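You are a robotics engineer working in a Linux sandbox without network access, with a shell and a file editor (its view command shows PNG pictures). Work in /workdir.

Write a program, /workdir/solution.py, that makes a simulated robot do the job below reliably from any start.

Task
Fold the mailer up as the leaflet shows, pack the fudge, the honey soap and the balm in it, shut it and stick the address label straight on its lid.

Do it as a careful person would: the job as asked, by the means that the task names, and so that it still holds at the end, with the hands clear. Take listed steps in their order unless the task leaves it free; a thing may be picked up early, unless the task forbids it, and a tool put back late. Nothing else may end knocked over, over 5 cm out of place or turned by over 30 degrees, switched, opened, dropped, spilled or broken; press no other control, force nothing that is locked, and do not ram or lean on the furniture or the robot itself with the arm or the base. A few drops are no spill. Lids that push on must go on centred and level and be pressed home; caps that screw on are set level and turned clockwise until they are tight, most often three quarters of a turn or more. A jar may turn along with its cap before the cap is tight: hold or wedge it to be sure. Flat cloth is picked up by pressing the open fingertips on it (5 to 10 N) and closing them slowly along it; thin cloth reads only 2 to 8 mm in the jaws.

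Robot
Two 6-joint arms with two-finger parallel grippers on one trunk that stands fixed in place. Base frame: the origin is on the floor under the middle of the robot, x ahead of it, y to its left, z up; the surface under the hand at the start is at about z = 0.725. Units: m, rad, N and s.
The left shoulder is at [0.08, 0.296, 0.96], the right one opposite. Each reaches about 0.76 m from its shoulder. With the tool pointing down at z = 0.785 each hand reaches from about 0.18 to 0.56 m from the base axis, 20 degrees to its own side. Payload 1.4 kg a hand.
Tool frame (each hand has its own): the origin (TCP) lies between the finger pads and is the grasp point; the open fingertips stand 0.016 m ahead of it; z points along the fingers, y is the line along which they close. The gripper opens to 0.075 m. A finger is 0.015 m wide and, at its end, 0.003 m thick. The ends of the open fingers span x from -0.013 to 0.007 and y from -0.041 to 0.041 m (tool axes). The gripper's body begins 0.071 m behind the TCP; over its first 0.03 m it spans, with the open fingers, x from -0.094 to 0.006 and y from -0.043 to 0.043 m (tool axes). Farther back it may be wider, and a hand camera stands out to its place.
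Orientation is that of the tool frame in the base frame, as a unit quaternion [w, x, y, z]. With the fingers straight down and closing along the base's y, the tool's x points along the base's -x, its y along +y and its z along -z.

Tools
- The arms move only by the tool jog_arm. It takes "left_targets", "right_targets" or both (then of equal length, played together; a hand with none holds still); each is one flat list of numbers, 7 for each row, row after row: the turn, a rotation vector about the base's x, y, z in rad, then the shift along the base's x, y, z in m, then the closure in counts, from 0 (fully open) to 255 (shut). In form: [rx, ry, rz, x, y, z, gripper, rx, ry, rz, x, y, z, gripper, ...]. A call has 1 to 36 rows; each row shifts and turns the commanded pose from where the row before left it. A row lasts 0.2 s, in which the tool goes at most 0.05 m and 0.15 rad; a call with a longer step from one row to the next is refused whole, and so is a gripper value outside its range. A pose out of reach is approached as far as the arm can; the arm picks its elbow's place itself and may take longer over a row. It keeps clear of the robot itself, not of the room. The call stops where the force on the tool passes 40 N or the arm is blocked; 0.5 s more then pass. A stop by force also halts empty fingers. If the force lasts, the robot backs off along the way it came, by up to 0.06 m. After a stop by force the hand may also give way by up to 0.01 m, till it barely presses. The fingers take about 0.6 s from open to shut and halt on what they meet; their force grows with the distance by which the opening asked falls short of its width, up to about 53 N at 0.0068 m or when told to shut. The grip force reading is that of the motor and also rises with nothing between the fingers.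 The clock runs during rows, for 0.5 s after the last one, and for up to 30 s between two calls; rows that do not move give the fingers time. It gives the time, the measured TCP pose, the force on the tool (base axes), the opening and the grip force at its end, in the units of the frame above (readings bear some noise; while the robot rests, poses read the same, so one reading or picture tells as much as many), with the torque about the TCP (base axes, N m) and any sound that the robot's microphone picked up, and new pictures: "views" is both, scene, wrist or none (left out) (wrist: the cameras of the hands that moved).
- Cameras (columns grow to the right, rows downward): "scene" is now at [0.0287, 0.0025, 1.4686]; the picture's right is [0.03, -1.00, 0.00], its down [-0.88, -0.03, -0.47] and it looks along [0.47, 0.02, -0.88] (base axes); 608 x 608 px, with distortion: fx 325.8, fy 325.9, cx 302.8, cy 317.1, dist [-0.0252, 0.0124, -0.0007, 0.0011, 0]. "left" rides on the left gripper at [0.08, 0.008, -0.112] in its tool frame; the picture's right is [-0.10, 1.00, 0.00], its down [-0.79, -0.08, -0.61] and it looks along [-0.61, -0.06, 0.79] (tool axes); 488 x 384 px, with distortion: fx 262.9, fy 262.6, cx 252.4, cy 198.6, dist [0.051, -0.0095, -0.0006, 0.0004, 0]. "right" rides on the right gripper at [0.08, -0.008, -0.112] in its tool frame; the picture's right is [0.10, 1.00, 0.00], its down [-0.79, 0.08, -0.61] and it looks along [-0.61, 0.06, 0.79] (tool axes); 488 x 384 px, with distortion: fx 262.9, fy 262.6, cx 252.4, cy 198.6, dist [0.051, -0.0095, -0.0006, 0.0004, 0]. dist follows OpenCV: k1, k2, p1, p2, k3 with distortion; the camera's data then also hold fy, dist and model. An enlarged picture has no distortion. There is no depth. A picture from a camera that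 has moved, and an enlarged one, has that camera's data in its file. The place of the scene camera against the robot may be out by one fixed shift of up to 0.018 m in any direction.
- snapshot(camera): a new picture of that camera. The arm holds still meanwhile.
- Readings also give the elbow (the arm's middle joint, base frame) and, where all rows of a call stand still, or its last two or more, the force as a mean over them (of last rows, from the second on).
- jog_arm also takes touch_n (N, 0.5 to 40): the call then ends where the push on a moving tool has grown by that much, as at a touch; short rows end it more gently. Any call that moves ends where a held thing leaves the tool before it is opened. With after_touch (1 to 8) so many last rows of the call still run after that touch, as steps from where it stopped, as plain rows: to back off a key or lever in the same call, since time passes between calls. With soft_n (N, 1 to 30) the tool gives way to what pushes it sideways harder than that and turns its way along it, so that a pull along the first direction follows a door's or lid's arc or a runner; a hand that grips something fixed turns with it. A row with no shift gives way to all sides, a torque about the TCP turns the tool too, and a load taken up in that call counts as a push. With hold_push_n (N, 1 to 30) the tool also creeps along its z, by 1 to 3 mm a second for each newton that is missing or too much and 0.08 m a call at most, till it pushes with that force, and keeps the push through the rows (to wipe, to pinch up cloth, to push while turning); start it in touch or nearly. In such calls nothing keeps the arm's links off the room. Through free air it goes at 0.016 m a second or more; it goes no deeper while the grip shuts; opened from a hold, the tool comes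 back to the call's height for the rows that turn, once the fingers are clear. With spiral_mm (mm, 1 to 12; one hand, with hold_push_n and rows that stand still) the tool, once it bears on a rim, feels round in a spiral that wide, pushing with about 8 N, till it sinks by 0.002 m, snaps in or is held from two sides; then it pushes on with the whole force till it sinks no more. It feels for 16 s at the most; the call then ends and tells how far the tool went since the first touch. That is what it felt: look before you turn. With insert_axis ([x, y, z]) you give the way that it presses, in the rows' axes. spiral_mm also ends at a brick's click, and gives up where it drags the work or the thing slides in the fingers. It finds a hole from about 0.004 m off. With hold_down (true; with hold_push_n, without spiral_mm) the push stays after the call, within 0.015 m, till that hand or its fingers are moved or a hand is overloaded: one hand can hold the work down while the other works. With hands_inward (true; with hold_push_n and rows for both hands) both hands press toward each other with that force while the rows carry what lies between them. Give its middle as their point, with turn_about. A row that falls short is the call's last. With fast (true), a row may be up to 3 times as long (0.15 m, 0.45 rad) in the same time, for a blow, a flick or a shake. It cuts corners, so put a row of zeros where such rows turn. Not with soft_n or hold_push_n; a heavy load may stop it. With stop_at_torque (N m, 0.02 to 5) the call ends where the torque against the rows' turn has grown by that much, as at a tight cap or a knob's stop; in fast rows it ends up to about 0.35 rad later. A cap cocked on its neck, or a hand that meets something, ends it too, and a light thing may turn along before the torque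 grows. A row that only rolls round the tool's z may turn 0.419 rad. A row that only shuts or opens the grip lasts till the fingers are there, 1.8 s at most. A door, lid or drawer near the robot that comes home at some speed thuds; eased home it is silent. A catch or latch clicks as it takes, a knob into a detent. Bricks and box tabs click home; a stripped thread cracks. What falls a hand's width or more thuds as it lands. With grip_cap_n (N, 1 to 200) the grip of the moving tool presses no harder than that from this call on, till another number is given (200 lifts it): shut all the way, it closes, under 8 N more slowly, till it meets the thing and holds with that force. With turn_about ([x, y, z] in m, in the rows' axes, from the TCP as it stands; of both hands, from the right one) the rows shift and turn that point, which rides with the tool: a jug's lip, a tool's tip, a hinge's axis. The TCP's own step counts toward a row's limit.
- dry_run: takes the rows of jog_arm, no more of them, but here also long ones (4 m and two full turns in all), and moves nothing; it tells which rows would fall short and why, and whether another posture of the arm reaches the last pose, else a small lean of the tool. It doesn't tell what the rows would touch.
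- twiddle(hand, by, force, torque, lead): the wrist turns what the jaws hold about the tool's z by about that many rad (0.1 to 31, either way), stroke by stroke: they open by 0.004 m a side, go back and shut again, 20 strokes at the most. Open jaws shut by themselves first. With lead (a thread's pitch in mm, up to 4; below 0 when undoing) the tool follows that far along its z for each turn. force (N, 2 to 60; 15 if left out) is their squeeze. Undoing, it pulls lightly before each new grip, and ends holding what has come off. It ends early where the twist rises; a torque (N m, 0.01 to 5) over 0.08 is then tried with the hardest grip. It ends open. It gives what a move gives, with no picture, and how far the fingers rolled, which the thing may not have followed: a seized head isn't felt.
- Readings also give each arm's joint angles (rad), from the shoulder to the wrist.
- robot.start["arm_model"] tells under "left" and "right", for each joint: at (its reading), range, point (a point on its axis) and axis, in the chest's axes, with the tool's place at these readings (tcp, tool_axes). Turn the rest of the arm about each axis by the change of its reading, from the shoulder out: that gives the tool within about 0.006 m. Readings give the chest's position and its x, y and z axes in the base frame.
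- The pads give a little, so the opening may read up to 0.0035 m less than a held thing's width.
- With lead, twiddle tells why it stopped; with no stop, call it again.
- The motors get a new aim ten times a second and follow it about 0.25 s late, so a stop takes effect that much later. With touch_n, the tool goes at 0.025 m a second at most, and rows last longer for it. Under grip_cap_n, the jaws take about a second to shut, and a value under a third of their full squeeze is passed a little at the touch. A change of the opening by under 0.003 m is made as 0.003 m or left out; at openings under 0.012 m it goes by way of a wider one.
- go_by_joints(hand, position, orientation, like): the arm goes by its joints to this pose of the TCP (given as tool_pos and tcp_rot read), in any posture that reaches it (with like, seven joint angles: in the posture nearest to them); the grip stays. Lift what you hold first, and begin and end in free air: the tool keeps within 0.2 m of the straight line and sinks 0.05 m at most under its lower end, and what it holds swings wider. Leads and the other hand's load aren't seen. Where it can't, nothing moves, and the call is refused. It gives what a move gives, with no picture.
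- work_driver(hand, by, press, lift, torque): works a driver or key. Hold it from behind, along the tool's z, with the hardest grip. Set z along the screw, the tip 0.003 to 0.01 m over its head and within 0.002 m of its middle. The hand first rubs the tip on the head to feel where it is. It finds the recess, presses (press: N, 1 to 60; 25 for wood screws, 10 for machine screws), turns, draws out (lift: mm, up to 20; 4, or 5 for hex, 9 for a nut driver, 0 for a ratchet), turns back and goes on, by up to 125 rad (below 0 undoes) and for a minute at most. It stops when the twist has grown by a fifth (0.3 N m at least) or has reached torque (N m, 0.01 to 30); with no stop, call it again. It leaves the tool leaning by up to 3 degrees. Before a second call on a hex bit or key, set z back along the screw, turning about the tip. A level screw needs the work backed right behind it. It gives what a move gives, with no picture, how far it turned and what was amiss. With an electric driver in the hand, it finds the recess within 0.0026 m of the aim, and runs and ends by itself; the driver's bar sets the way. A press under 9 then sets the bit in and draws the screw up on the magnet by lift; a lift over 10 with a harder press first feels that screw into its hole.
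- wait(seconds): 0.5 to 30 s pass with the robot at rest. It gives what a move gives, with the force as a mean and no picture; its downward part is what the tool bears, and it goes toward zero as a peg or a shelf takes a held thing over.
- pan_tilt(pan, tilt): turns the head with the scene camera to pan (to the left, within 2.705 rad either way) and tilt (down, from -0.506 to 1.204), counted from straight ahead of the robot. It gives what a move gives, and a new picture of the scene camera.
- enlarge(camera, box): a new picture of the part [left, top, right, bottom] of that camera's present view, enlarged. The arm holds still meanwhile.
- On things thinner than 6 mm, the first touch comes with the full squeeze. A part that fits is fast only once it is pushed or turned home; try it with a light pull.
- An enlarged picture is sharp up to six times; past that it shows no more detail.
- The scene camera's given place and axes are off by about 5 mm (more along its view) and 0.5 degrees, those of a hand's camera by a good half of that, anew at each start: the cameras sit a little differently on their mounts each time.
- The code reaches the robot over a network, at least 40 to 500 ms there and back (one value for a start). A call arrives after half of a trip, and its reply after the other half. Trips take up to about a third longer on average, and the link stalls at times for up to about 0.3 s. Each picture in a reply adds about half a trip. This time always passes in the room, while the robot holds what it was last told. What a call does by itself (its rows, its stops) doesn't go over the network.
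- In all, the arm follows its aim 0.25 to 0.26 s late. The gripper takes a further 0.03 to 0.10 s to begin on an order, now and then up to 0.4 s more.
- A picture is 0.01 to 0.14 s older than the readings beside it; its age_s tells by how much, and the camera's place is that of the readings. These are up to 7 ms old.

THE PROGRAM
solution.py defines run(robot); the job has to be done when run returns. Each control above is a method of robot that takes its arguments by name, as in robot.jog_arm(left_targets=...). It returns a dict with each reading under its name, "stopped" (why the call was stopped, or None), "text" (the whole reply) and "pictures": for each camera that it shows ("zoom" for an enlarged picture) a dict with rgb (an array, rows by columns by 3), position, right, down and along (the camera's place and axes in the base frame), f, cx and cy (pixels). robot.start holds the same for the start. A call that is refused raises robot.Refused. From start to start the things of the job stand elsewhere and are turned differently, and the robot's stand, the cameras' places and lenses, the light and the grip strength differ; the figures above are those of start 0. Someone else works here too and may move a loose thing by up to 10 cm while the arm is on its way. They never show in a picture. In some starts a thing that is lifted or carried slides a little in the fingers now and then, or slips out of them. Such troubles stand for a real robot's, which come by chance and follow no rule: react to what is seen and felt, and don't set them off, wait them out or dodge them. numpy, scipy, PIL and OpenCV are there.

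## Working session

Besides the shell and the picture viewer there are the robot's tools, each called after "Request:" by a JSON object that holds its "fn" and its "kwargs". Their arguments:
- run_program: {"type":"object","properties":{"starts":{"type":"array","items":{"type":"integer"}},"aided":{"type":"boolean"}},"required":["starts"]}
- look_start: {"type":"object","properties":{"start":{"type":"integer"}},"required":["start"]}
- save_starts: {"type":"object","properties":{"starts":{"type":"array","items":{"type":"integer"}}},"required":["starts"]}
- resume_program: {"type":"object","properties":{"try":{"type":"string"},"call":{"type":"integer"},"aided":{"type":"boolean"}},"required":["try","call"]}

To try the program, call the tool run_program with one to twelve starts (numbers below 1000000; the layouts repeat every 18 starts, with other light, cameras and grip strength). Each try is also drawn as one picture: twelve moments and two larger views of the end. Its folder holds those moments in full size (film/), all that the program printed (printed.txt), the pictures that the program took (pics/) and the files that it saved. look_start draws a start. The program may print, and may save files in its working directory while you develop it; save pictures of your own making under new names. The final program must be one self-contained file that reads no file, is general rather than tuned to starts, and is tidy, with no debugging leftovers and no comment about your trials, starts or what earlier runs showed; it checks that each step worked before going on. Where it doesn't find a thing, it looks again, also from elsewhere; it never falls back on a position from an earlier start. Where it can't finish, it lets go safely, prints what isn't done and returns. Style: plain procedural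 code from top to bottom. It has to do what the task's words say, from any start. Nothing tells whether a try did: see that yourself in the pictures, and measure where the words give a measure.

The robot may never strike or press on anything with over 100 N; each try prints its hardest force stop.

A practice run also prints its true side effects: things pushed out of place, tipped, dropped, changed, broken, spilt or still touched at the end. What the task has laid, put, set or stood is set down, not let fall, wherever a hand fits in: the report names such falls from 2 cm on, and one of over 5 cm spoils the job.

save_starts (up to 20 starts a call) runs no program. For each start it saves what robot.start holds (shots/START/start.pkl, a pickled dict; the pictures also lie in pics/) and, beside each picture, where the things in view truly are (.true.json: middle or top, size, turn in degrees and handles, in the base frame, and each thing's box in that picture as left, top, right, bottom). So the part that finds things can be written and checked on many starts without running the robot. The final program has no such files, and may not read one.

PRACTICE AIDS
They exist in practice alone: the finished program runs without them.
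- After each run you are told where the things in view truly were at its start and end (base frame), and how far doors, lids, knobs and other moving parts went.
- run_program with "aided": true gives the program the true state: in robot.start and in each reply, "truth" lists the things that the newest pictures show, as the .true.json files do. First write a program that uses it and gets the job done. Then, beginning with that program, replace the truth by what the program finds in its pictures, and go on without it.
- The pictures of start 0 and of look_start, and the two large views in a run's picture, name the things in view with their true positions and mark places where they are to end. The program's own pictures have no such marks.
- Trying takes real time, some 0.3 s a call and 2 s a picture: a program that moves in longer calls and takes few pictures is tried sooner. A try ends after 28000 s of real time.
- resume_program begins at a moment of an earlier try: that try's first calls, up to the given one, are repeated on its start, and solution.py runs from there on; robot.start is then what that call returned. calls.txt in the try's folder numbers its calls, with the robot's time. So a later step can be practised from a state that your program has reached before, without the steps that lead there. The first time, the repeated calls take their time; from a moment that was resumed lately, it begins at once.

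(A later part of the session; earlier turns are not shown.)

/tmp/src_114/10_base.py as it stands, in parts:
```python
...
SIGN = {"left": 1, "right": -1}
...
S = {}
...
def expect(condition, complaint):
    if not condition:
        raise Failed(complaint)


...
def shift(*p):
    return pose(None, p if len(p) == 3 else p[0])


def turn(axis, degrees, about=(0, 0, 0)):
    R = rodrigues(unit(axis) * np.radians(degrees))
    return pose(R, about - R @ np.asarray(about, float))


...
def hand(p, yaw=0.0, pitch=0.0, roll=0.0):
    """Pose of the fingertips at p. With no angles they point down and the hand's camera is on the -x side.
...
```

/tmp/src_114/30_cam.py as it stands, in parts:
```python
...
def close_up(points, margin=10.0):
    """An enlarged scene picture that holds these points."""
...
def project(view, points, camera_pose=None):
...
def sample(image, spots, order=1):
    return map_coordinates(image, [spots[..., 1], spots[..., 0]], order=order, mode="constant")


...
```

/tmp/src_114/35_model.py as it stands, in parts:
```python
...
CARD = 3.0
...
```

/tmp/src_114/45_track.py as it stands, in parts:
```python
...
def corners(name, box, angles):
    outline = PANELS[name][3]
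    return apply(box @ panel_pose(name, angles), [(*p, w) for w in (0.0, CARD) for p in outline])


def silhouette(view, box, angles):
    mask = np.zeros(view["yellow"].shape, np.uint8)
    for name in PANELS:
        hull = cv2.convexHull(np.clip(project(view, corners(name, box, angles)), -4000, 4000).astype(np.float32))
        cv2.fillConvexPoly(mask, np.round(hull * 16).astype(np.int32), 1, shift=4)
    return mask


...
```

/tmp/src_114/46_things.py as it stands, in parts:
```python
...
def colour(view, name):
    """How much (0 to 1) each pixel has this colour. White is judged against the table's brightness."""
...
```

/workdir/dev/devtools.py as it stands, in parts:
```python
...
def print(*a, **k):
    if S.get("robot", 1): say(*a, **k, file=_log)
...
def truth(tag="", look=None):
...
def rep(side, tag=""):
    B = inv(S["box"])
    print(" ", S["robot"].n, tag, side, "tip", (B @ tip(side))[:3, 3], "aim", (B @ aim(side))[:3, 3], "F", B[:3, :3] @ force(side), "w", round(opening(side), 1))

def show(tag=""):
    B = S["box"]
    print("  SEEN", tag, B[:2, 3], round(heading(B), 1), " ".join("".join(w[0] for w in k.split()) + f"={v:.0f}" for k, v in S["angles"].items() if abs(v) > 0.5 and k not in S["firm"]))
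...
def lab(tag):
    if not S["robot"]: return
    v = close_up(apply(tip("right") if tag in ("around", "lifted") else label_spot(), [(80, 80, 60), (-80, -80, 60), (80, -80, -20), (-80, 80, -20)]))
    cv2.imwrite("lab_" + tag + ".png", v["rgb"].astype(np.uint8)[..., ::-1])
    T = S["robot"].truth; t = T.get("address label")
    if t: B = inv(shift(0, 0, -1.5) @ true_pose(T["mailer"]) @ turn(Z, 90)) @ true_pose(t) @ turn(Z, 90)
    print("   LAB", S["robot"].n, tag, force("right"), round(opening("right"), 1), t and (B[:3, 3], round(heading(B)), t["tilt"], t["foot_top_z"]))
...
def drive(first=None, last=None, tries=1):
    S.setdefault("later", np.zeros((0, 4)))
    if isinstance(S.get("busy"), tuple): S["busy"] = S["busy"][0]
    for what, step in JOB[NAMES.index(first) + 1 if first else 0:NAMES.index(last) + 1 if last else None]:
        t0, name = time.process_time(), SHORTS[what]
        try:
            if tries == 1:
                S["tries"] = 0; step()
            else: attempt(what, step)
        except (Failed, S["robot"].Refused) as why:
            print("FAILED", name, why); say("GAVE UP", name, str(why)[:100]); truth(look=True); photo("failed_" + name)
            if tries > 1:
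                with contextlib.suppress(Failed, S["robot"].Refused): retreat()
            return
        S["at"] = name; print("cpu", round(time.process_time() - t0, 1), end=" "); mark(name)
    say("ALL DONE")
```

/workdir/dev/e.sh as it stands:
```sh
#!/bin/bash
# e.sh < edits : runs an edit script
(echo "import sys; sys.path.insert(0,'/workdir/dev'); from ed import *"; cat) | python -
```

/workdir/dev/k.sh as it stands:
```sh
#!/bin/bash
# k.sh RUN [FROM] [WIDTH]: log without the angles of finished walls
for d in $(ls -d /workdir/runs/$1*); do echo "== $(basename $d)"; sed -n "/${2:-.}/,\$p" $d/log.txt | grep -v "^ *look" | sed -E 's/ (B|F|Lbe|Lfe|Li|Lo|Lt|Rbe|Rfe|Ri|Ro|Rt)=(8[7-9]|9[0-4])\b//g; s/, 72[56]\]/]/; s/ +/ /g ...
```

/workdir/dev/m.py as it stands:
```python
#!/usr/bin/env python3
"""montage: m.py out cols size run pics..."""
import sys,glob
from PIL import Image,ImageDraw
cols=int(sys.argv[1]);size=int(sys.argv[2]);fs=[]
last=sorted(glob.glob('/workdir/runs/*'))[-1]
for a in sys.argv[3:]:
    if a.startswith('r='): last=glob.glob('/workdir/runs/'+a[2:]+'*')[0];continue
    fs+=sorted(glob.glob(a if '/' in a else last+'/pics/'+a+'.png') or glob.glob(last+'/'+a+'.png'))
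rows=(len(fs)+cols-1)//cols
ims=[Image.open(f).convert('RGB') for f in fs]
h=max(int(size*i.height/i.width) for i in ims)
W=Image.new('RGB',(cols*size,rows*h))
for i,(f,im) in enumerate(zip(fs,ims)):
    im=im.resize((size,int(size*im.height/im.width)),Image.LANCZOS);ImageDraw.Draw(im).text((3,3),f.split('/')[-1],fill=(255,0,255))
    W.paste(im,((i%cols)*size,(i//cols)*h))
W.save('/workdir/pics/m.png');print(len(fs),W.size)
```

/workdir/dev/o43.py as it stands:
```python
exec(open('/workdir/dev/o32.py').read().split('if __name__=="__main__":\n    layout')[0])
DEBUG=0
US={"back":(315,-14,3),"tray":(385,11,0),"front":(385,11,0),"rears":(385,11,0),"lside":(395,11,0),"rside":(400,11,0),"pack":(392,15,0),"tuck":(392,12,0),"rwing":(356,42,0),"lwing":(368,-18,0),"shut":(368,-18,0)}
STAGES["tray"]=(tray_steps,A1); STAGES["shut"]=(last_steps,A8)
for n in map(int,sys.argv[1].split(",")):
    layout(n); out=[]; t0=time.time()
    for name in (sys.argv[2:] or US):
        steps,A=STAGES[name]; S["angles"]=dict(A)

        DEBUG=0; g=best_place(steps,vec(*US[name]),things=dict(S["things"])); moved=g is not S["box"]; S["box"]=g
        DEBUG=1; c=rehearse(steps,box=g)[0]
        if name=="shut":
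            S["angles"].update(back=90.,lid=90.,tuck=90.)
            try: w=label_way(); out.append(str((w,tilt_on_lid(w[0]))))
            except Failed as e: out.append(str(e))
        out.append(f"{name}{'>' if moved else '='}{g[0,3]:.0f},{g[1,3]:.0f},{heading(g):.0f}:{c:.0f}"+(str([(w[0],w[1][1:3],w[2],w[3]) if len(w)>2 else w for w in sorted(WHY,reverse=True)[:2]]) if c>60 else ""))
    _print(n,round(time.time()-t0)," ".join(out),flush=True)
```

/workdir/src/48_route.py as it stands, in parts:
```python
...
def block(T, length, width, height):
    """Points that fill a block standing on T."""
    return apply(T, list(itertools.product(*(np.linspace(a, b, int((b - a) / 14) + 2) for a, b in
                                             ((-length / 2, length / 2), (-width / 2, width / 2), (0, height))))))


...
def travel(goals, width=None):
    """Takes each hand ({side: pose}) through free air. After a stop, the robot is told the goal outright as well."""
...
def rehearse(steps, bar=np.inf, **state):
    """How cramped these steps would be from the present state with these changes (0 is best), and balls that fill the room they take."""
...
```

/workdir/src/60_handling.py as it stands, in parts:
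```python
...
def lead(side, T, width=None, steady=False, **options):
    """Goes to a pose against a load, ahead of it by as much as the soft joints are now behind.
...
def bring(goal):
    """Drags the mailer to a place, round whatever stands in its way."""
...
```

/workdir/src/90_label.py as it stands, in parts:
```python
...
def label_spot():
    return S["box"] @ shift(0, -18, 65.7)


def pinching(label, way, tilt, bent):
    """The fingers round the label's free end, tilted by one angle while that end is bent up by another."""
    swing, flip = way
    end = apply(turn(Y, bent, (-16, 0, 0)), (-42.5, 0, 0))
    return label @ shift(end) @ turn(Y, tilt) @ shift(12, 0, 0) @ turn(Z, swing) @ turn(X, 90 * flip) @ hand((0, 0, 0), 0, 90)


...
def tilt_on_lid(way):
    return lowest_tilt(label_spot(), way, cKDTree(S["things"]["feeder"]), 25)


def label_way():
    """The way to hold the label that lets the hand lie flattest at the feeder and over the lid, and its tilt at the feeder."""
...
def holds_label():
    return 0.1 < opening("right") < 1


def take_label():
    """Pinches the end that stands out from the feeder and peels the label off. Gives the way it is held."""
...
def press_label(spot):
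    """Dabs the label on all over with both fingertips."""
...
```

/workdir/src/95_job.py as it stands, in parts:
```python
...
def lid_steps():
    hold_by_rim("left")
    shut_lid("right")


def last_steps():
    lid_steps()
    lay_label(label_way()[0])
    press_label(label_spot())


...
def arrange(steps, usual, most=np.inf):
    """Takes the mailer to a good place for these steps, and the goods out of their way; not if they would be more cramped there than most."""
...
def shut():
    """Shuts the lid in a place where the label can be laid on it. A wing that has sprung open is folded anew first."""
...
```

```bash
cd /workdir && dev/e.sh <<'E'
rep('''    S["firm"].add("tuck")
    look_at_mailer({"tuck": 40.0}, lid=15, tuck=15)
    show(); truth(); print("   tuck", S["angles"]["tuck"])  #D
    expect(S["angles"]["tuck"] > 50, "the tuck flap is not folded")
''','''    look_at_mailer(lid=15, tuck=0.1)
    show(); truth()  #D
    expect(not stands_out("tuck", 45.0), "the tuck flap is not folded")
    S["firm"].add("tuck")
''')
rep('''def look_at_mailer(''','''def stands_out(name, angle):
    """Whether card is seen where a panel at this angle would stand out from the mailer as it is thought to be."""
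    if not S["robot"]:
        return False
    angles = {**S["angles"], name: angle}
    view = close_up(corners(name, S["box"], angles), 16)
    beyond = silhouette(view, S["box"], angles) > cv2.dilate(silhouette(view, S["box"], S["angles"]), np.ones((13, 13), np.uint8))
    print("   stands out", name, beyond.sum(), round((view["yellow"][beyond] > 0.2).mean(), 2))  #D
    return (view["yellow"][beyond] > 0.2).sum() > 0.75 * beyond.sum() + 100


def look_at_mailer(''')
cut('def holds_label():','def take_label():','')
rep('''    expect(holds_label(), "the hand has missed the label")
    return way
''','''    S["way"] = way
''')
rep('''peels the label off. Gives the way it is held."""''','''peels the label off."""''')
cut('    def holding(slope, height):','    lab("above")','''    def sloping(slope, height):
        return spot @ shift(42.5, 0, height) @ turn(Y, slope) @ shift(-42.5, 0, 0)

    def holding(slope, height):
        return sloping(slope, height) @ turn(Y, -slope, (-16, 0, 0)) @ pinching(np.eye(4), way, tilt, tilt)

    spot, tilt = label_spot(), tilt_on_lid(way)
    expect(tilt < np.inf, "the lid is out of reach")
    droop = tilt + 7
    travel({"right": holding(droop, 20)})
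    lead("right", holding(droop, 6), settle=1)
    S["way"] = None
    expect(not sees_through(block(sloping(droop, 6) @ shift(10, 0, 0), 30, 30, 0)), "the hand holds no label")
''')
rep('''def lay_label(way):''','''def sees_through(points):
    """Whether the mailer or the table shows through at most of these points in the air."""
    if not S["robot"]:
        return False
    view = close_up(points)
    print("   through", sample(np.float32((view["yellow"] > 0.2) | (colour(view, "teal") > 0.5)), project(view, points)).mean())  #D
    return sample(np.float32((view["yellow"] > 0.2) | (colour(view, "teal") > 0.5)), project(view, points)).mean() > 0.8


def lay_label(way):''')
rep('''        if not holds_label():
            S["way"] = take_label()
''','''        if not S["way"]:
            if rehearse(label_steps)[0] > 40:
                arrange(label_steps, (410, 0, 5))
            take_label()
''')
rep('''def last_steps():
    lid_steps()
    lay_label(label_way()[0])
    press_label(label_spot())
''','''def label_steps():
    lay_label(label_way()[0])
    press_label(label_spot())
''')
rep('''    arrange(last_steps, (368, -18, 0))''','''    arrange(lambda: (lid_steps(), label_steps()), (368, -18, 0))''')
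rep('''clicks=0, inside=set(), **''','''clicks=0, inside=set(), way=None, **''')
rep('''    if not ways:
        return bring(goal)''','''    if not ways or is_shut():
        return bring(goal)''')
rep('''"""Carries the mailer by a finished side wall, or drags it if it has none."""''','''"""Carries the mailer by a finished side wall, or drags it if it has none or is shut."""''')
rep('''    if "front" in S["angles"]:
        choices''','''    if is_shut():
        choices = list(itertools.product((0,), (70, 55), (-75, -90, -45), (30, 40, 20)))
    elif "front" in S["angles"]:
        choices''')
rep('''def drag(goal, spots):''','''def is_shut():
    return S["angles"].get("lid", 0.0) > 70


def drag(goal, spots):''')
rep('''    spots = {side: S["box"] @ hand((u, SIGN[side] * v, CARD), SIGN''','''    w = HEIGHT if is_shut() else CARD
    spots = {side: S["box"] @ hand((u, SIGN[side] * v, w), SIGN''')
rep('CARD = 3.0\n','CARD = 3.0\nHEIGHT = 65.7\n')
rep('shift(0, -18, 65.7)','shift(0, -18, HEIGHT)')
E
sed -i 's/^    S.setdefault("later", np.zeros((0, 4)))$/    S.setdefault("later", np.zeros((0, 4)))\n    if first: S["way"] = None/' dev/devtools.py
sed -i 's/STAGES\["shut"\]=(last_steps,A8)/STAGES["shut"]=(lambda:(lid_steps(),label_steps()),A8)/' dev/o43.py
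grep -n "balm" runs/115_start27/log.txt | cut -c1-200
V='(None,2)' python dev/build.py r 115_start27 balm 116_start24 shut 117_start33 shut
```

```text
10:     tip [  6.1 -43.2 110.5]   G held fudge [  3.2 -43.1 112.5] 1 t12 honey soap [  2.9 451.    8.5] -58 t0 balm [-94.6 425.7   8.5] -37 t0
15:   G fudge fudge [  4.2 -46.1  12.5] 0 t0 honey soap [  2.9 451.    9.5] -58 t0 balm [-94.6 425.7   9.5] -37 t0
21:     tip [  6.2  19.  102.8]   G held fudge [  4.2 -46.1  12.5] 0 t0 honey soap [  5.3  18.9 107.5] 1 t1 balm [-94.6 425.7   9.5] -37 t0
26:   G soap fudge [  4.2 -47.1  12.5] 1 t0 honey soap [ 4.   0.9 12.5] 4 t0 balm [-94.6 425.7   9.5] -37 t0
28:   found balm [306. 440.] 0 0.84
29:   hover balm 0.85 [ 1.1 -0.3  1.3] 0 pitch 12 comfort 15
32:Could not pack the balm: stopped in row 6 (left hand): the held thing left the tool; the commanded pose is now the measured one.
37:   found balm [302.  507.8] 0 0.83
38:   hover balm 0.87 [1.4 0.2 4.1] 0 pitch 12 comfort 15
43:   inside balm 0.5 [ 5.  48.5] 0
44:   G balm fudge [  4.2 -47.1  12.5] 1 t0 honey soap [ 4.  -0.1 12.5] 3 t0 balm [ 4.8 47.9 12.5] 4 t0
45:cpu 7.3 MARK balm call 608 t 1170.4
resume 115_start27 call 608
resume 116_start24 call 729
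resume 117_start33 call 679
```

Request:
{"fn": "resume_program", "kwargs": {"try": "115_start27", "call": 608, "aided": true}}

```text
start 27: the program ran to its end; ended at 1566 s after 204 calls; force stops 3, the hardest at 60 N; side effects: none; picture: runs/118_start27/film.png
truly, at the start (base frame, m): mailer middle [0.238, 0.126, 0.726], turned -107.0 degrees; fudge middle [0.485, 0.291, 0.734], turned -143.0 degrees; mailer inside top [0.242, 0.125, 0.728], turned -107.0 degrees; honey soap middle [0.392, 0.468, 0.734], turned -57.0 degrees; balm middle [0.295, 0.441, 0.734], turned 144.0 degrees; address label middle [0.39, -0.19, 0.8], turned -124.0 degrees; mailer right back ear middle [0.288, -0.009, 0.726], turned to 0.0 degrees (shut 90.0, open 0.0); mailer right outer wall middle [0.202, 0.007, 0.726], turned to -0.0 degrees (shut 90.0, open 0.0); mailer back wall middle [0.322, 0.101, 0.726], turned to -0.0 degrees (shut 90.0, open 0.0); mailer right wall top middle [0.192, -0.027, 0.726], turned to 0.0 degrees (shut 90.0, open 0.0); mailer right lid wing middle [0.375, -0.025, 0.726], turned to 0.0 degrees (shut 90.0, open 0.0); mailer right inner wall middle [0.182, -0.06, 0.726], turned to 0.0 degrees (shut 90.0, open 0.0); mailer lid middle [0.405, 0.076, 0.726], turned to -0.0 degrees (shut 90.0, open 0.0); mailer front wall middle [0.154, 0.152, 0.726], turned to 0.0 degrees (shut 90.0, open 0.0); mailer left back ear middle [0.354, 0.212, 0.726], turned to 0.0 degrees (shut 90.0, open 0.0); mailer left inner wall middle [0.294, 0.312, 0.726], turned to 0.0 degrees (shut 90.0, open 0.0)
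truly, at the end (base frame, m): mailer middle [0.355, -0.016, 0.726], turned -90.0 degrees; fudge middle [0.36, -0.064, 0.737], turned -178.0 degrees; honey soap middle [0.361, -0.014, 0.737], turned 4.0 degrees; balm middle [0.362, 0.037, 0.737], turned -27.0 degrees; address label middle [0.39, -0.19, 0.8], turned -124.0 degrees; label feeder middle [0.423, -0.212, 0.762], turned -124.0 degrees; mailer right wall top middle [0.355, -0.106, 0.789], turned to 91.3 degrees (shut 90.0, open 0.0); mailer right outer wall middle [0.355, -0.11, 0.758], turned to 89.6 degrees (shut 90.0, open 0.0); mailer right inner wall middle [0.355, -0.102, 0.758], turned to 88.0 degrees (shut 90.0, open 0.0)
truly, parts that move: mailer right back ear turns from 90 (shut) to 0 (open) degrees: 0 at the start, 0 to 0 on the way, 0 at the end; mailer right outer wall turns from 90 (shut) to 0 (open) degrees: -0 at the start, -0 to 90.4 on the way, 89.6 at the end; mailer back wall turns from 90 (shut) to 0 (open) degrees: -0 at the start, -0 to 91.2 on the way, 91 at the end; mailer right wall top turns from 90 (shut) to 0 (open) degrees: 0 at the start, 0 to 94.9 on the way, 91.3 at the end; mailer right lid wing turns from 90 (shut) to 0 (open) degrees: 0 at the start, -0.9 to 160.5 on the way, 95 at the end; mailer right inner wall turns from 90 (shut) to 0 (open) degrees: 0 at the start, 0 to 88 on the way, 88 at the end; mailer lid turns from 90 (shut) to 0 (open) degrees: -0 at the start, -31.3 to 91.5 on the way, 91.5 at the end; mailer front wall turns from 90 (shut) to 0 (open) degrees: 0 at the start, 0 to 89.8 on the way, 89.4 at the end
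FAILED shut the lid stopped in row 2 (right hand): the force on the tool passed its limit at 60 N (the readings are from
FAILED shut the lid the lid has jammed
FAILED shut the lid stopped in row 6 (left hand): the force on the tool passed its limit at 46 N (the readings are from 
FAILED shut the lid stopped in row 6 (right hand): the force on the tool passed its limit at 44 N (the readings are from
GAVE UP shut shut the lid
```

Request:
{"fn": "resume_program", "kwargs": {"try": "116_start24", "call": 729, "aided": true}}

```text
start 24: the program ran to its end; ended at 1386 s after 61 calls; force stops 0; side effects: none; picture: runs/119_start24/film.png
truly, at the start (base frame, m): mailer middle [0.248, 0.053, 0.726], turned -102.0 degrees; fudge middle [0.497, 0.289, 0.734], turned -84.0 degrees; mailer inside top [0.252, 0.052, 0.728], turned -102.0 degrees; honey soap middle [0.257, 0.349, 0.734], turned 101.0 degrees; balm middle [0.32, 0.455, 0.734], turned 98.0 degrees; address label middle [0.489, -0.233, 0.8], turned -116.0 degrees; mailer back wall middle [0.334, 0.034, 0.726], turned to -0.0 degrees (shut 90.0, open 0.0); mailer right outer wall middle [0.221, -0.069, 0.726], turned to -0.0 degrees (shut 90.0, open 0.0); mailer right back ear middle [0.307, -0.078, 0.726], turned to 0.0 degrees (shut 90.0, open 0.0); mailer front wall middle [0.162, 0.072, 0.726], turned to 0.0 degrees (shut 90.0, open 0.0); mailer left inner wall middle [0.289, 0.243, 0.726], turned to 0.0 degrees (shut 90.0, open 0.0); mailer right wall top middle [0.213, -0.103, 0.726], turned to 0.0 degrees (shut 90.0, open 0.0); mailer left wall top middle [0.282, 0.209, 0.726], turned to 0.0 degrees (shut 90.0, open 0.0); mailer lid middle [0.418, 0.015, 0.726], turned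 to -0.0 degrees (shut 90.0, open 0.0); mailer left outer wall middle [0.275, 0.175, 0.726], turned to -0.0 degrees (shut 90.0, open 0.0); mailer left back ear middle [0.357, 0.147, 0.726], turned to 0.0 degrees (shut 90.0, open 0.0)
truly, at the end (base frame, m): mailer middle [0.408, 0.007, 0.726], turned -95.0 degrees; address label middle [0.411, -0.012, 0.79], turned -95.0 degrees; label feeder middle [0.526, -0.25, 0.762], turned -116.0 degrees; mailer left wall top middle [0.416, 0.097, 0.79], turned to 88.6 degrees (shut 90.0, open 0.0); mailer left front ear middle [0.384, 0.1, 0.757], turned to 89.5 degrees (shut 90.0, open 0.0)
truly, parts that move: mailer back wall turns from 90 (shut) to 0 (open) degrees: -0 at the start, -0 to 91.2 on the way, 91 at the end; mailer right outer wall turns from 90 (shut) to 0 (open) degrees: -0 at the start, -0 to 89.6 on the way, 89.6 at the end; mailer right back ear turns from 90 (shut) to 0 (open) degrees: 0 at the start, 0 to 0 on the way, 0 at the end; mailer front wall turns from 90 (shut) to 0 (open) degrees: 0 at the start, 0 to 89.7 on the way, 89.4 at the end; mailer left inner wall turns from 90 (shut) to 0 (open) degrees: 0 at the start, 0 to 90.7 on the way, 90.7 at the end; mailer right wall top turns from 90 (shut) to 0 (open) degrees: 0 at the start, 0 to 92.1 on the way, 91.8 at the end; mailer left wall top turns from 90 (shut) to 0 (open) degrees: 0 at the start, 0 to 88.7 on the way, 88.6 at the end; mailer lid turns from 90 (shut) to 0 (open) degrees: -0 at the start, -13.5 to 91.4 on the way, 91.4 at the end
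ALL DONE
```

Request:
{"fn": "resume_program", "kwargs": {"try": "117_start33", "call": 679, "aided": true}}

```text
start 33: the program ran to its end; ended at 1470 s after 72 calls; force stops 0; side effects: none; picture: runs/120_start33/film.png
truly, at the start (base frame, m): mailer middle [0.299, 0.044, 0.726], turned -106.0 degrees; fudge middle [0.525, 0.278, 0.734], turned -86.0 degrees; mailer inside top [0.303, 0.043, 0.728], turned -106.0 degrees; honey soap middle [0.402, 0.307, 0.734], turned -36.0 degrees; balm middle [0.206, 0.425, 0.734], turned 22.0 degrees; address label middle [0.301, -0.318, 0.8], turned -57.0 degrees; mailer right outer wall middle [0.264, -0.076, 0.726], turned to -0.0 degrees (shut 90.0, open 0.0); mailer right front ear middle [0.184, -0.042, 0.726], turned to -0.0 degrees (shut 90.0, open 0.0); mailer front wall middle [0.215, 0.068, 0.726], turned to 0.0 degrees (shut 90.0, open 0.0); mailer right wall top middle [0.254, -0.11, 0.726], turned to 0.0 degrees (shut 90.0, open 0.0); mailer right back ear middle [0.35, -0.09, 0.726], turned to 0.0 degrees (shut 90.0, open 0.0); mailer back wall middle [0.384, 0.02, 0.726], turned to -0.0 degrees (shut 90.0, open 0.0); mailer right inner wall middle [0.245, -0.142, 0.726], turned to 0.0 degrees (shut 90.0, open 0.0); mailer left outer wall middle [0.334, 0.164, 0.726], turned to -0.0 degrees (shut 90.0, open 0.0); mailer left inner wall middle [0.353, 0.231, 0.726], turned to 0.0 degrees (shut 90.0, open 0.0); mailer left wall top middle [0.343, 0.198, 0.726], turned to 0.0 degrees (shut 90.0, open 0.0)
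truly, at the end (base frame, m): mailer middle [0.419, 0.015, 0.726], turned -83.0 degrees; address label middle [0.427, -0.018, 0.79], turned -92.0 degrees; label feeder middle [0.335, -0.296, 0.762], turned -57.0 degrees; mailer left wall top middle [0.409, 0.105, 0.79], turned to 86.2 degrees (shut 90.0, open 0.0)
truly, parts that move: mailer right outer wall turns from 90 (shut) to 0 (open) degrees: -0 at the start, -0 to 89.6 on the way, 89.6 at the end; mailer right front ear turns from 90 (shut) to 0 (open) degrees: -0 at the start, -0 to 89.5 on the way, 89.5 at the end; mailer front wall turns from 90 (shut) to 0 (open) degrees: 0 at the start, 0 to 89.5 on the way, 89.4 at the end; mailer right wall top turns from 90 (shut) to 0 (open) degrees: 0 at the start, 0 to 92.3 on the way, 91.9 at the end; mailer right back ear turns from 90 (shut) to 0 (open) degrees: 0 at the start, 0 to 0 on the way, 0 at the end; mailer back wall turns from 90 (shut) to 0 (open) degrees: -0 at the start, -0 to 91.2 on the way, 91 at the end; mailer right inner wall turns from 90 (shut) to 0 (open) degrees: 0 at the start, 0 to 87.4 on the way, 87.4 at the end; mailer left outer wall turns from 90 (shut) to 0 (open) degrees: -0 at the start, -0 to 90.2 on the way, 89.6 at the end
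ALL DONE
```

```bash
cd /workdir && for r in 118 119 120; do echo == $r; grep -E "stands|place|drag|hover|LAB|through|on lid|Could|MARK" runs/${r}_*/log.txt | cut -c1-200; done
```

```text
== 118
   stands out tuck 16619 0.08
cpu 2.4 MARK tuck call 640 t 1236.4
  place [388.1 126.    0. ] 2.9 staying 390.5 80 []
cpu 3.7 MARK rwing call 676 t 1310.0
cpu 2.0 MARK lwing call 703 t 1366.2
  place [384.1 -18.    0. ] 0.7 staying inf 80 [(0, ['rehearse', '<lambda>', 'label_steps', 'label_way'], 40, 37)]
Could not shut the lid: stopped in row 2 (right hand): the force on the tool passed its limit at 60 N (the readings are from after the stop); the commanded pose is now the measured one.
Could not shut the lid: the lid has jammed.
  place [384.1 -18.    0. ] 0.7 staying 19.2 80 [(0, ['rehearse', '<lambda>', 'label_steps', 'label_way'], 40, 37)]
Could not shut the lid: stopped in row 6 (left hand): the force on the tool passed its limit at 46 N (the readings are from after the stop); the commanded pose is now the measured one.
  place [384.1 -18.    0. ] 0.7 staying 26.8 80 [(0, ['rehearse', '<lambda>', 'label_steps', 'label_way'], 40, 37)]
Could not shut the lid: stopped in row 6 (right hand): the force on the tool passed its limit at 44 N (the readings are from after the stop); the commanded pose is now the measured one.
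== 119
   hover label 0.8 [-6.  -3.5  7.8] 0.9 (15, -1) 35 30
   hover label 0.79 [-5.2 -4.4  7.4] 0.9 (15, -1) 35 30
   LAB 741 around [ 0.2 -0.2  0.4] 27.8 (array([ 101.7, -233. ,   75.5]), -21, 0, [0.798, 0.801])
   LAB 744 lifted [-0.3  0.3 -2.7] 0.0 (array([  97.6, -232.4,  114.5]), -21, 41, [0.811, 0.866])
   through 0.0
   LAB 749 above [ 0.  -0.8  1.9] 0.0 (array([ 10.7, -19.1,  93.5]), 0, 37, [0.794, 0.843])
   LAB 754 pinned [1.  1.1 0.7] 0.0 (array([  5.6, -18.6,  71.5]), 1, 2, [0.788, 0.803])
   LAB 761 left [-2.   1.3 -1.3] 8.1 (array([  4.6, -18.7,  65.5]), 0, 2, [0.788, 0.791])
   LAB 788 pressed [-0.4  0.5  0.1] 8.1 (array([  4.6, -18.7,  65.5]), 0, 2, [0.788, 0.791])
   on lid 0.89 [4. 0.] 0.6
cpu 4.3 MARK label call 790 t 1385.6
== 120
  place [418.1  12.9   5. ] 1.2 staying inf 72 [(1, ['best_place', 'rehearse', 'label_steps', 'label_way'], 40, 33)]
  drag {'left': (0, 70, -75, 30), 'right': (0, 70, -75, 30)} True 0.0 0.0
   hover label 0.71 [-3.4 -0.5  4.4] 0.6 (30, 1) 45 35
   LAB 700 around [-1.9  1.1  2. ] 36.1 (array([-157.7, -316.1,   75.5]), 26, 0, [0.798, 0.801])
   LAB 703 lifted [ 0.8  0.1 -1.6] 0.5 (array([-158.4, -322.1,  112.5]), 24, 49, [0.804, 0.87])
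   through 0.25
   LAB 708 above [-2.4 -1.   2.1] 0.5 (array([ 11.4, -38.7,  96.5]), -13, 40, [0.791, 0.852])
   LAB 713 pinned [-0.1 -0.1  2.2] 0.7 (array([  5.9, -34. ,  73.5]), -9, 6, [0.788, 0.808])
   LAB 720 left [ 2.2 -1.7  1.8] 7.4 (array([  3.9, -33.7,  65.5]), -9, 2, [0.788, 0.792])
   LAB 749 pressed [0.2 0.  0.1] 7.4 (array([  3.9, -33.7,  65.5]), -9, 2, [0.788, 0.791])
   on lid 0.88 [  3.8 -13.9] -8.4
The label sits 14 mm and 8 degrees off its place.
cpu 12.8 MARK label call 751 t 1468.3
```

```bash
cd /workdir && ls runs/120_start33/pics | tr '\n' ' '; python dev/m.py 3 440 r=120 lab_around lab_lifted lab_above lab_pinned r=119 lab_above r=118 failed_shut0; dev/k.sh 118 "MARK lwing" 190 | head -40
```

```text
742_zoom.json 742_zoom.png 757_zoom.json 757_zoom.png 758_scene.json 758_scene.png 759_zoom.json 759_zoom.png 761_right.json 761_right.png 764_zoom.json 764_zoom.png 767_zoom.json 767_zoom.png 768_zoom.json 768_zoom.png 771_zoom.json 771_zoom.png 772_zoom.json 772_zoom.png 777_zoom.json 777_zoom.png 784_zoom.json 784_zoom.png 814_zoom.json 814_zoom.png 815_zoom.json 815_zoom.png 816_zoom.json 816_zoom.png 6 (1320, 880)
== 118_start27
cpu 2.0 MARK lwing call 703 t 1366.2
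 place [384.1 -18. 0. ] 0.7 staying inf 80 [(0, ['rehearse', '<lambda>', 'label_steps', 'label_way'], 40, 37)]
 SEEN [383.6 -17.7] 0.5 lw=99 l=-11 rw=99
T 712 box[383, -14],-89,0 Rw=95
 rim L [-11.2 94. 63. ] aim[-10.7 100.7 53. ] F[0.3 0.5 9.4] w0.0 T 718 box[383, -14],-88,0 Lw=96 Lt=86 L=-10 T=65
 behind R [59.6 -9.4 141.2] aim[62. -8. 139.6] F[0.3 -0.2 3. ] w74.7 T 720 box[383, -15],-88,0 Lw=96 Lt=86 L=-7 Rw=95 T=78
 75.0 R [31.1 -7.2 143.2] aim[29.5 -6.4 144.2] F[3.3 2. 0. ] w74.9 T 721 box[383, -15],-88,0 Lw=96 Lt=86 L=-2 Rw=95 T=74
 75.0 R [1.4 -5.8 148.3] aim[-4. -7.3 146.4] F[1. 0.4 0. ] w74.9 T 722 box[383, -15],-89,0 Lw=96 Lt=86 L=10 Rw=95 T=74
 75.0 R [-16.9 -5.6 144.7] aim[-27.6 -9.5 140. ] F[2.8 0.5 2.7] w74.9 T 723 box[383, -15],-89,0 Lw=96 Lt=86 L=22 Rw=95 T=74
 75.0 R [-37.8 -7.7 134.4] aim[-48.9 -12.1 130.9] F[-0.6 -1.5 2.1] w74.9 T 724 box[383, -15],-89,0 Lw=96 Lt=86 L=37 Rw=95 T=74
 75.0 R [-47.8 -8.9 128.3] aim[-58.2 -12.2 127.3] F[-0.7 -1. 1.7] w74.9 T 725 box[383, -15],-89,0 Lw=96 Lt=86 L=47 Rw=95 T=74
 52.0 R [-44.3 -9.9 126.6] aim[-48.2 -11. 126.3] F[-2. -1.7 1.7] w51.8 T 726 box[375, -17],-93,0 Lw=96 Lt=86 L=48 Rw=95 T=74
 38.829128861267094 R [-38. -9.9 119.9] aim[-34.9 -9.3 119.4] F[2.9 2.2 2.1] w39.1 T 727 box[374, -17],-94,0 Lw=96 Lt=86 L=48 Rw=95 T=89
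 35.403927604905576 R [-32.3 -9.9 115.5] aim[-26.9 -7.3 116.9] F[1.1 1. 1.8] w35.3 T 728 box[374, -17],-94,0 Lw=96 Lt=86 L=49 Rw=95 T=109
 31.511904427362005 R [-23.5 -6.4 116.3] aim[-22.3 -5.6 116.8] F[-0.3 -1.4 0.2] w31.7 T 731 box[382, -15],-94,0 Lw=96 Lt=86 L=46 Rw=95 T=119
 27.23709936710597 R [-24. -6.2 112.4] aim[-25. -7. 110.1] F[-1.1 -0.1 3. ] w27.5 T 732 box[383, -15],-94,0 Lw=96 Lt=86 L=50 Rw=95 T=126
 27.237099367106033 R [-30.5 -5.8 99.6] aim[-32.7 -8.9 95.4] F[-0.1 0.5 3.5] w27.2 T 733 box[385, -15],-94,0 Lw=96 Lt=86 L=59 Rw=95 T=125
 29.1096622479341 R [-37. -6.2 83.7] aim[-39.3 -11.1 79.2] F[-2. -2.3 2.6] w28.1 T 734 box[385, -15],-94,0 Lw=96 Lt=86 L=70 Rw=95 T=119
 35.0 R [-43.8 -10.1 84.1] aim[-49.3 -12.9 80.9] F[-0.7 -2. 0.6] w34.0 T 735 box[388, -15],-91,0 Lw=96 Lt=86 L=74 Rw=95 T=102
 40.0 R [-48. -8.3 84.4] aim[-56.3 -10.8 79.9] F[-1.5 -3. 1.3] w40.3 T 736 box[388, -15],-91,0 Lw=96 Lt=86 L=74 Rw=95 T=102
 42.0 R [-51.2 -8.5 78.1] aim[-62.7 -10.6 70.1] F[-2.4 -3.3 12. ] w40.1 T 737 box[388, -15],-91,0 Lw=96 Lt=86 L=78 Rw=95 T=99
 90 R [-54.9 -12.2 70.4] aim[-66.7 -10.2 56.5] F[-6.3 -4.5 34.1] w42.7 T 738 box[388, -15],-91,0 Lw=96 Lt=86 L=80 Rw=95 T=98
 [stop] 739 stopped in row 2 (right hand): the force on the tool passed its limit at 60 N (the readings are from after the stop); the commanded pose is now the me
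Could not shut the lid: stopped in row 2 (right hand): the force on the tool passed its limit at 60 N (the readings are from after the stop); the commanded pose is now the measured one.
T 740 box[388, -15],-91,0 Lw=97 Lt=86 L=80 Rw=95 T=98
 detour right (0, 0, 60) (0, 1) 28 22
 SEEN stock [392.8 -18.1] -2.4 lw=99 l=47 rw=101
T 754 box[392, -14],-91,0 Rw=95
 rim L [-11. 92.3 64.8] aim[-10.6 100.6 54.4] F[-1.4 1.6 8.9] w0.0 T 759 box[392, -14],-91,0 Lw=96 Lt=86 L=79 Rw=95 T=98
 behind R [-38.2 -9.3 126.4] aim[-36.4 -8. 125. ] F[-0.9 0.1 0.9] w72.9 T 761 box[392, -14],-91,0 Lw=96 Lt=86 L=79 Rw=95 T=98
 75.0 R [-45. -7.8 127.9] aim[-45.1 -6.9 127.4] F[-1.3 -0.1 -0.5] w72.9 T 762 box[392, -14],-91,0 Lw=96 Lt=86 L=79 Rw=95 T=98
 52.0 R [-36.8 -7. 126.3] aim[-37.8 -7.1 126.5] F[-3.9 -1.2 -0.5] w51.8 T 763 box[392, -14],-91,0 Lw=96 Lt=86 L=79 Rw=95 T=98
 38.829128861267094 R [-32.9 -9.5 120.2] aim[-32. -8. 120.8] F[3.6 3.8 -0.9] w38.9 T 764 box[392, -14],-91,0 Lw=96 Lt=86 L=79 Rw=95 T=98
 35.403927604905576 R [-29. -7.6 116.5] aim[-29. -6.5 117.8] F[3.5 2.6 -0.2] w35.8 T 765 box[392, -14],-91,0 Lw=96 Lt=86 L=79 Rw=95 T=98
 31.511904427362005 R [-29.1 -8.6 113.6] aim[-28. -7. 115.1] F[0. 2.4 -1. ] w32.9 T 768 box[392, -14],-91,0 Lw=96 Lt=86 L=79 Rw=95 T=98
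 27.23709936710597 R [-25.4 -8. 111.1] aim[-25.4 -6.4 111.4] F[0.5 0.4 0.9] w26.8 T 769 box[392, -14],-91,0 Lw=96 Lt=86 L=79 Rw=95 T=98
 27.237099367106033 R [-31.2 -6.3 98.7] aim[-32. -6.6 98.1] F[0.2 -0.2 -0.1] w26.8 T 770 box[392, -14],-91,0 Lw=96 Lt=86 L=79 Rw=95 T=98
 29.1096622479341 R [-31.1 -6.2 96.5] aim[-38.1 -8.4 82.8] F[-1.4 -0.3 8.7] w29.3 T 771 box[392, -14],-91,0 Lw=96 Lt=86 L=80 Rw=95 T=98
 35.0 R [-38.4 -1.4 89.6] aim[-59.8 -13.5 76.9] F[1.7 -0.6 5.8] w34.9 T 772 box[370, -13],-89,0 Lw=95 Lt=86 L=79 Rw=95 T=99
```

View /workdir/pics/m.png

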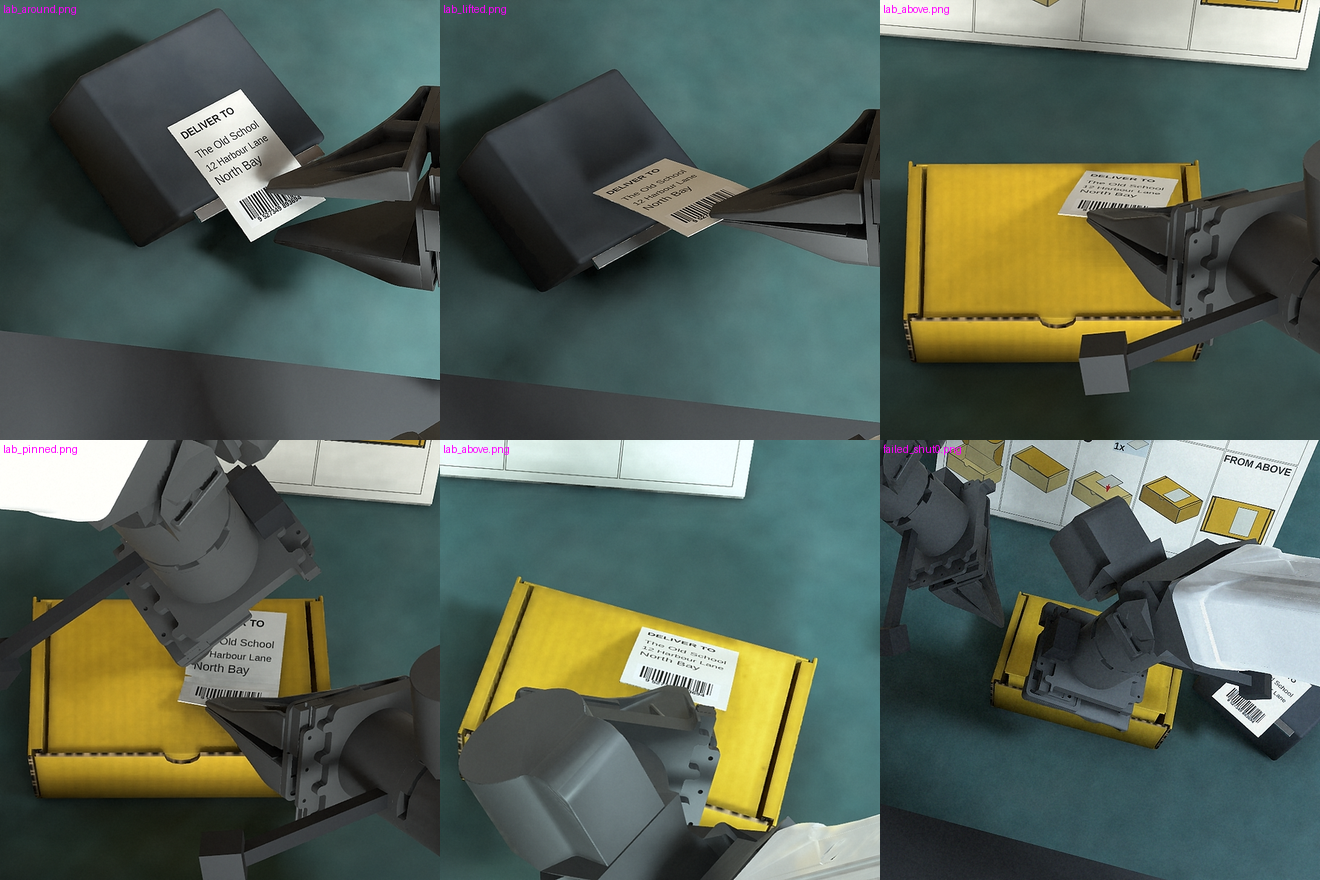

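```bash
cd /workdir && ls runs/118_start27/pics | tr '\n' ' ' | sed 's/[0-9]*_[a-z]*.json//g'; echo; grep -n "def goods" -A12 dev/devtools.py | cut -c1-220; sed -n 1,60p dev/devtools.py | cut -c1-220
```

```text
 664_zoom.png  671_zoom.png  687_zoom.png  688_scene.png  689_zoom.png  690_zoom.png  695_zoom.png  696_scene.png  697_zoom.png  706_zoom.png  712_zoom.png  728_zoom.png  734_zoom.png  740_zoom.png  756_zoom.png  761_zoom.png  771_zoom.png  799_zoom.png  800_zoom.png  812_zoom.png  813_scene.png  814_zoom.png  835_zoom.png  836_zoom.png  845_zoom.png  846_scene.png  847_zoom.png  850_zoom.png  851_zoom.png  859_zoom.png  862_zoom.png  863_zoom.png  864_zoom.png  865_zoom.png 
88:def goods(tag):
89-    if not S["robot"]: return
90-    T = S["robot"].truth
91-    if "mailer" not in T: return
92-    B = inv(shift(0, 0, -1.5) @ true_pose(T["mailer"]) @ turn(Z, 90))
93-    if tag == "held": print("     tip", (inv(S["box"]) @ tip("left"))[:3, 3], end="")
94-    print("   G", tag, *[f"{k} {(B @ true_pose(T[k]))[:3, 3]} {wrap(heading(B @ true_pose(T[k])), 180):.0f} t{T[k]['tilt']}" for k in ("fudge", "honey soap", "balm") if k in T])
95-def lab(tag):
96-    if not S["robot"]: return
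97-    v = close_up(apply(tip("right") if tag in ("around", "lifted") else label_spot(), [(80, 80, 60), (-80, -80, 60), (80, -80, -20), (-80, 80, -20)]))
98-    cv2.imwrite("lab_" + tag + ".png", v["rgb"].astype(np.uint8)[..., ::-1])
99-    T = S["robot"].truth; t = T.get("address label")
100-    if t: B = inv(shift(0, 0, -1.5) @ true_pose(T["mailer"]) @ turn(Z, 90)) @ true_pose(t) @ turn(Z, 90)


# ---------------------------------------------------------------- DEV ONLY
import pickle, base64, zlib, traceback, time
DEBUG, WHY, LOOK = 1, [], False
np.set_printoptions(precision=1, suppress=True, linewidth=220)
_log, say = open("log.txt", "w", buffering=1), print
def print(*a, **k):
    if S.get("robot", 1): say(*a, **k, file=_log)
class Counting:
    def __init__(self, robot, n): self.r, self.n, self.start, self.Refused, self.truth = robot, n, robot.start, robot.Refused, {}
    def __getattr__(self, name):
        def f(**kw):
            self.n += 1
            out = getattr(self.r, name)(**kw)
            if out.get("truth"): self.truth.update({t["name"]: t for t in out["truth"]}); self.fresh = {t["name"]: t for t in out["truth"]}
            if out.get("stopped"): print("   [stop]", self.n, str(out["stopped"])[:150])
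            for k, v in out.items():
                if "out of reach" in k: print("   [SHORT]", self.n, k[:5], v[:150])
            if name in ("jog_arm", "wait"):
                for line in out["text"].split("\n"):
                    if not re.match(r"t:|left[_ ]|right[_ ]|chest|head pan|stops so far|stopped|truth|picture", line) and line.strip(): print("   [note]", self.n, line[:160])
            return out
        return f
def mark(name):
    st = {k: v for k, v in S.items() if k != "robot"}
    st["reply"] = {k: v for k, v in st["reply"].items() if k != "pictures"}
    st["later"], st["busy"] = (st.get(k, np.zeros((0, 4)))[::7].astype(np.float16).astype(np.float32) for k in ("later", "busy"))
    st["overview"] = dict(st["overview"], rgb=np.zeros((608, 608, 0)), yellow=None, purple=None, green=None, teal=None, white=None)
    pickle.dump((S["robot"].n, st), open(f"state_{name}.pkl", "wb"))
    print("MARK", name, "call", S["robot"].n, "t", S["reply"]["t"])
def restore(robot):
    n, st = min((pickle.loads(zlib.decompress(base64.b64decode(b))) for b in STATE),
                key=lambda s: np.abs(np.subtract(s[1]["reply"]["left_joint angles"], robot.start["left_joint angles"])).sum() + abs(s[1]["reply"]["t"] - robot.start["t"]))
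    S.clear(); S.update(st); S["robot"] = Counting(robot, n)
    S.setdefault("things", {}); S.setdefault("firm", set()); S.setdefault("inside", {n for n in GOODS if n not in S["things"]})
    for sd in SIDES: S[sd].setdefault("load", []); S[sd].setdefault("lost", False)
SHORT = {"front wall": "F", "back wall": "B", "lid": "L", "tuck flap": "T", "front ear": "fe", "back ear": "be", "outer wall": "o", "wall top": "t", "inner wall": "i", "lid wing": "w"}
def truth(tag="", look=None):
    if not S["robot"]: return
    if LOOK if look is None else look:
        close_up(apply(S["box"], [(-130, -200, 0), (-130, 200, 0), (200, 200, 150), (200, -200, 150)]))
    out = []
    for n, t in sorted(getattr(S["robot"], "fresh", {}).items()):
        if "now" in t:
            n = n[7:]; pre = ""
            for sd in SIDES:
                if n.startswith(sd): pre = sd[0].upper(); n = n[len(sd) + 1:]
            if abs(t["now"]) > 0.6: out.append(f"{pre}{SHORT.get(n, n)}={t['now']:.0f}")
        elif n == "mailer": out.insert(0, f"box{[round(1e3 * c) for c in t['centre']]},{t['yaw']:.0f},{t['tilt']}")
    F = getattr(S["robot"], "fresh", {})
    for sd in SIDES:
        a = [F.get(f"mailer {sd} {k}", {}).get("now") for k in ("outer wall", "wall top", "inner wall")]
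        if None not in a and a[2] > 60 and f"{sd} inner" not in S["firm"]:
            p = apply(panel_pose("left inner", dict(zip(("left outer", "left top", "left inner"), a))), (0, 227, 1.5)); out.append(f"TAB{a} {p[1]:.2f} {p[2]:.2f}")
    print("T", S["robot"].n, tag, " ".join(out))
def rep(side, tag=""):
    B = inv(S["box"])
    print(" ", S["robot"].n, tag, side, "tip", (B @ tip(side))[:3, 3], "aim", (B @ aim(side))[:3, 3], "F", B[:3, :3] @ force(side), "w", round(opening(side), 1))
```

```bash
cd /workdir && python dev/m.py 3 440 r=118 687_zoom 706_zoom 740_zoom 771_zoom 799_zoom 800_zoom
```

```text
6 (1320, 880)
```

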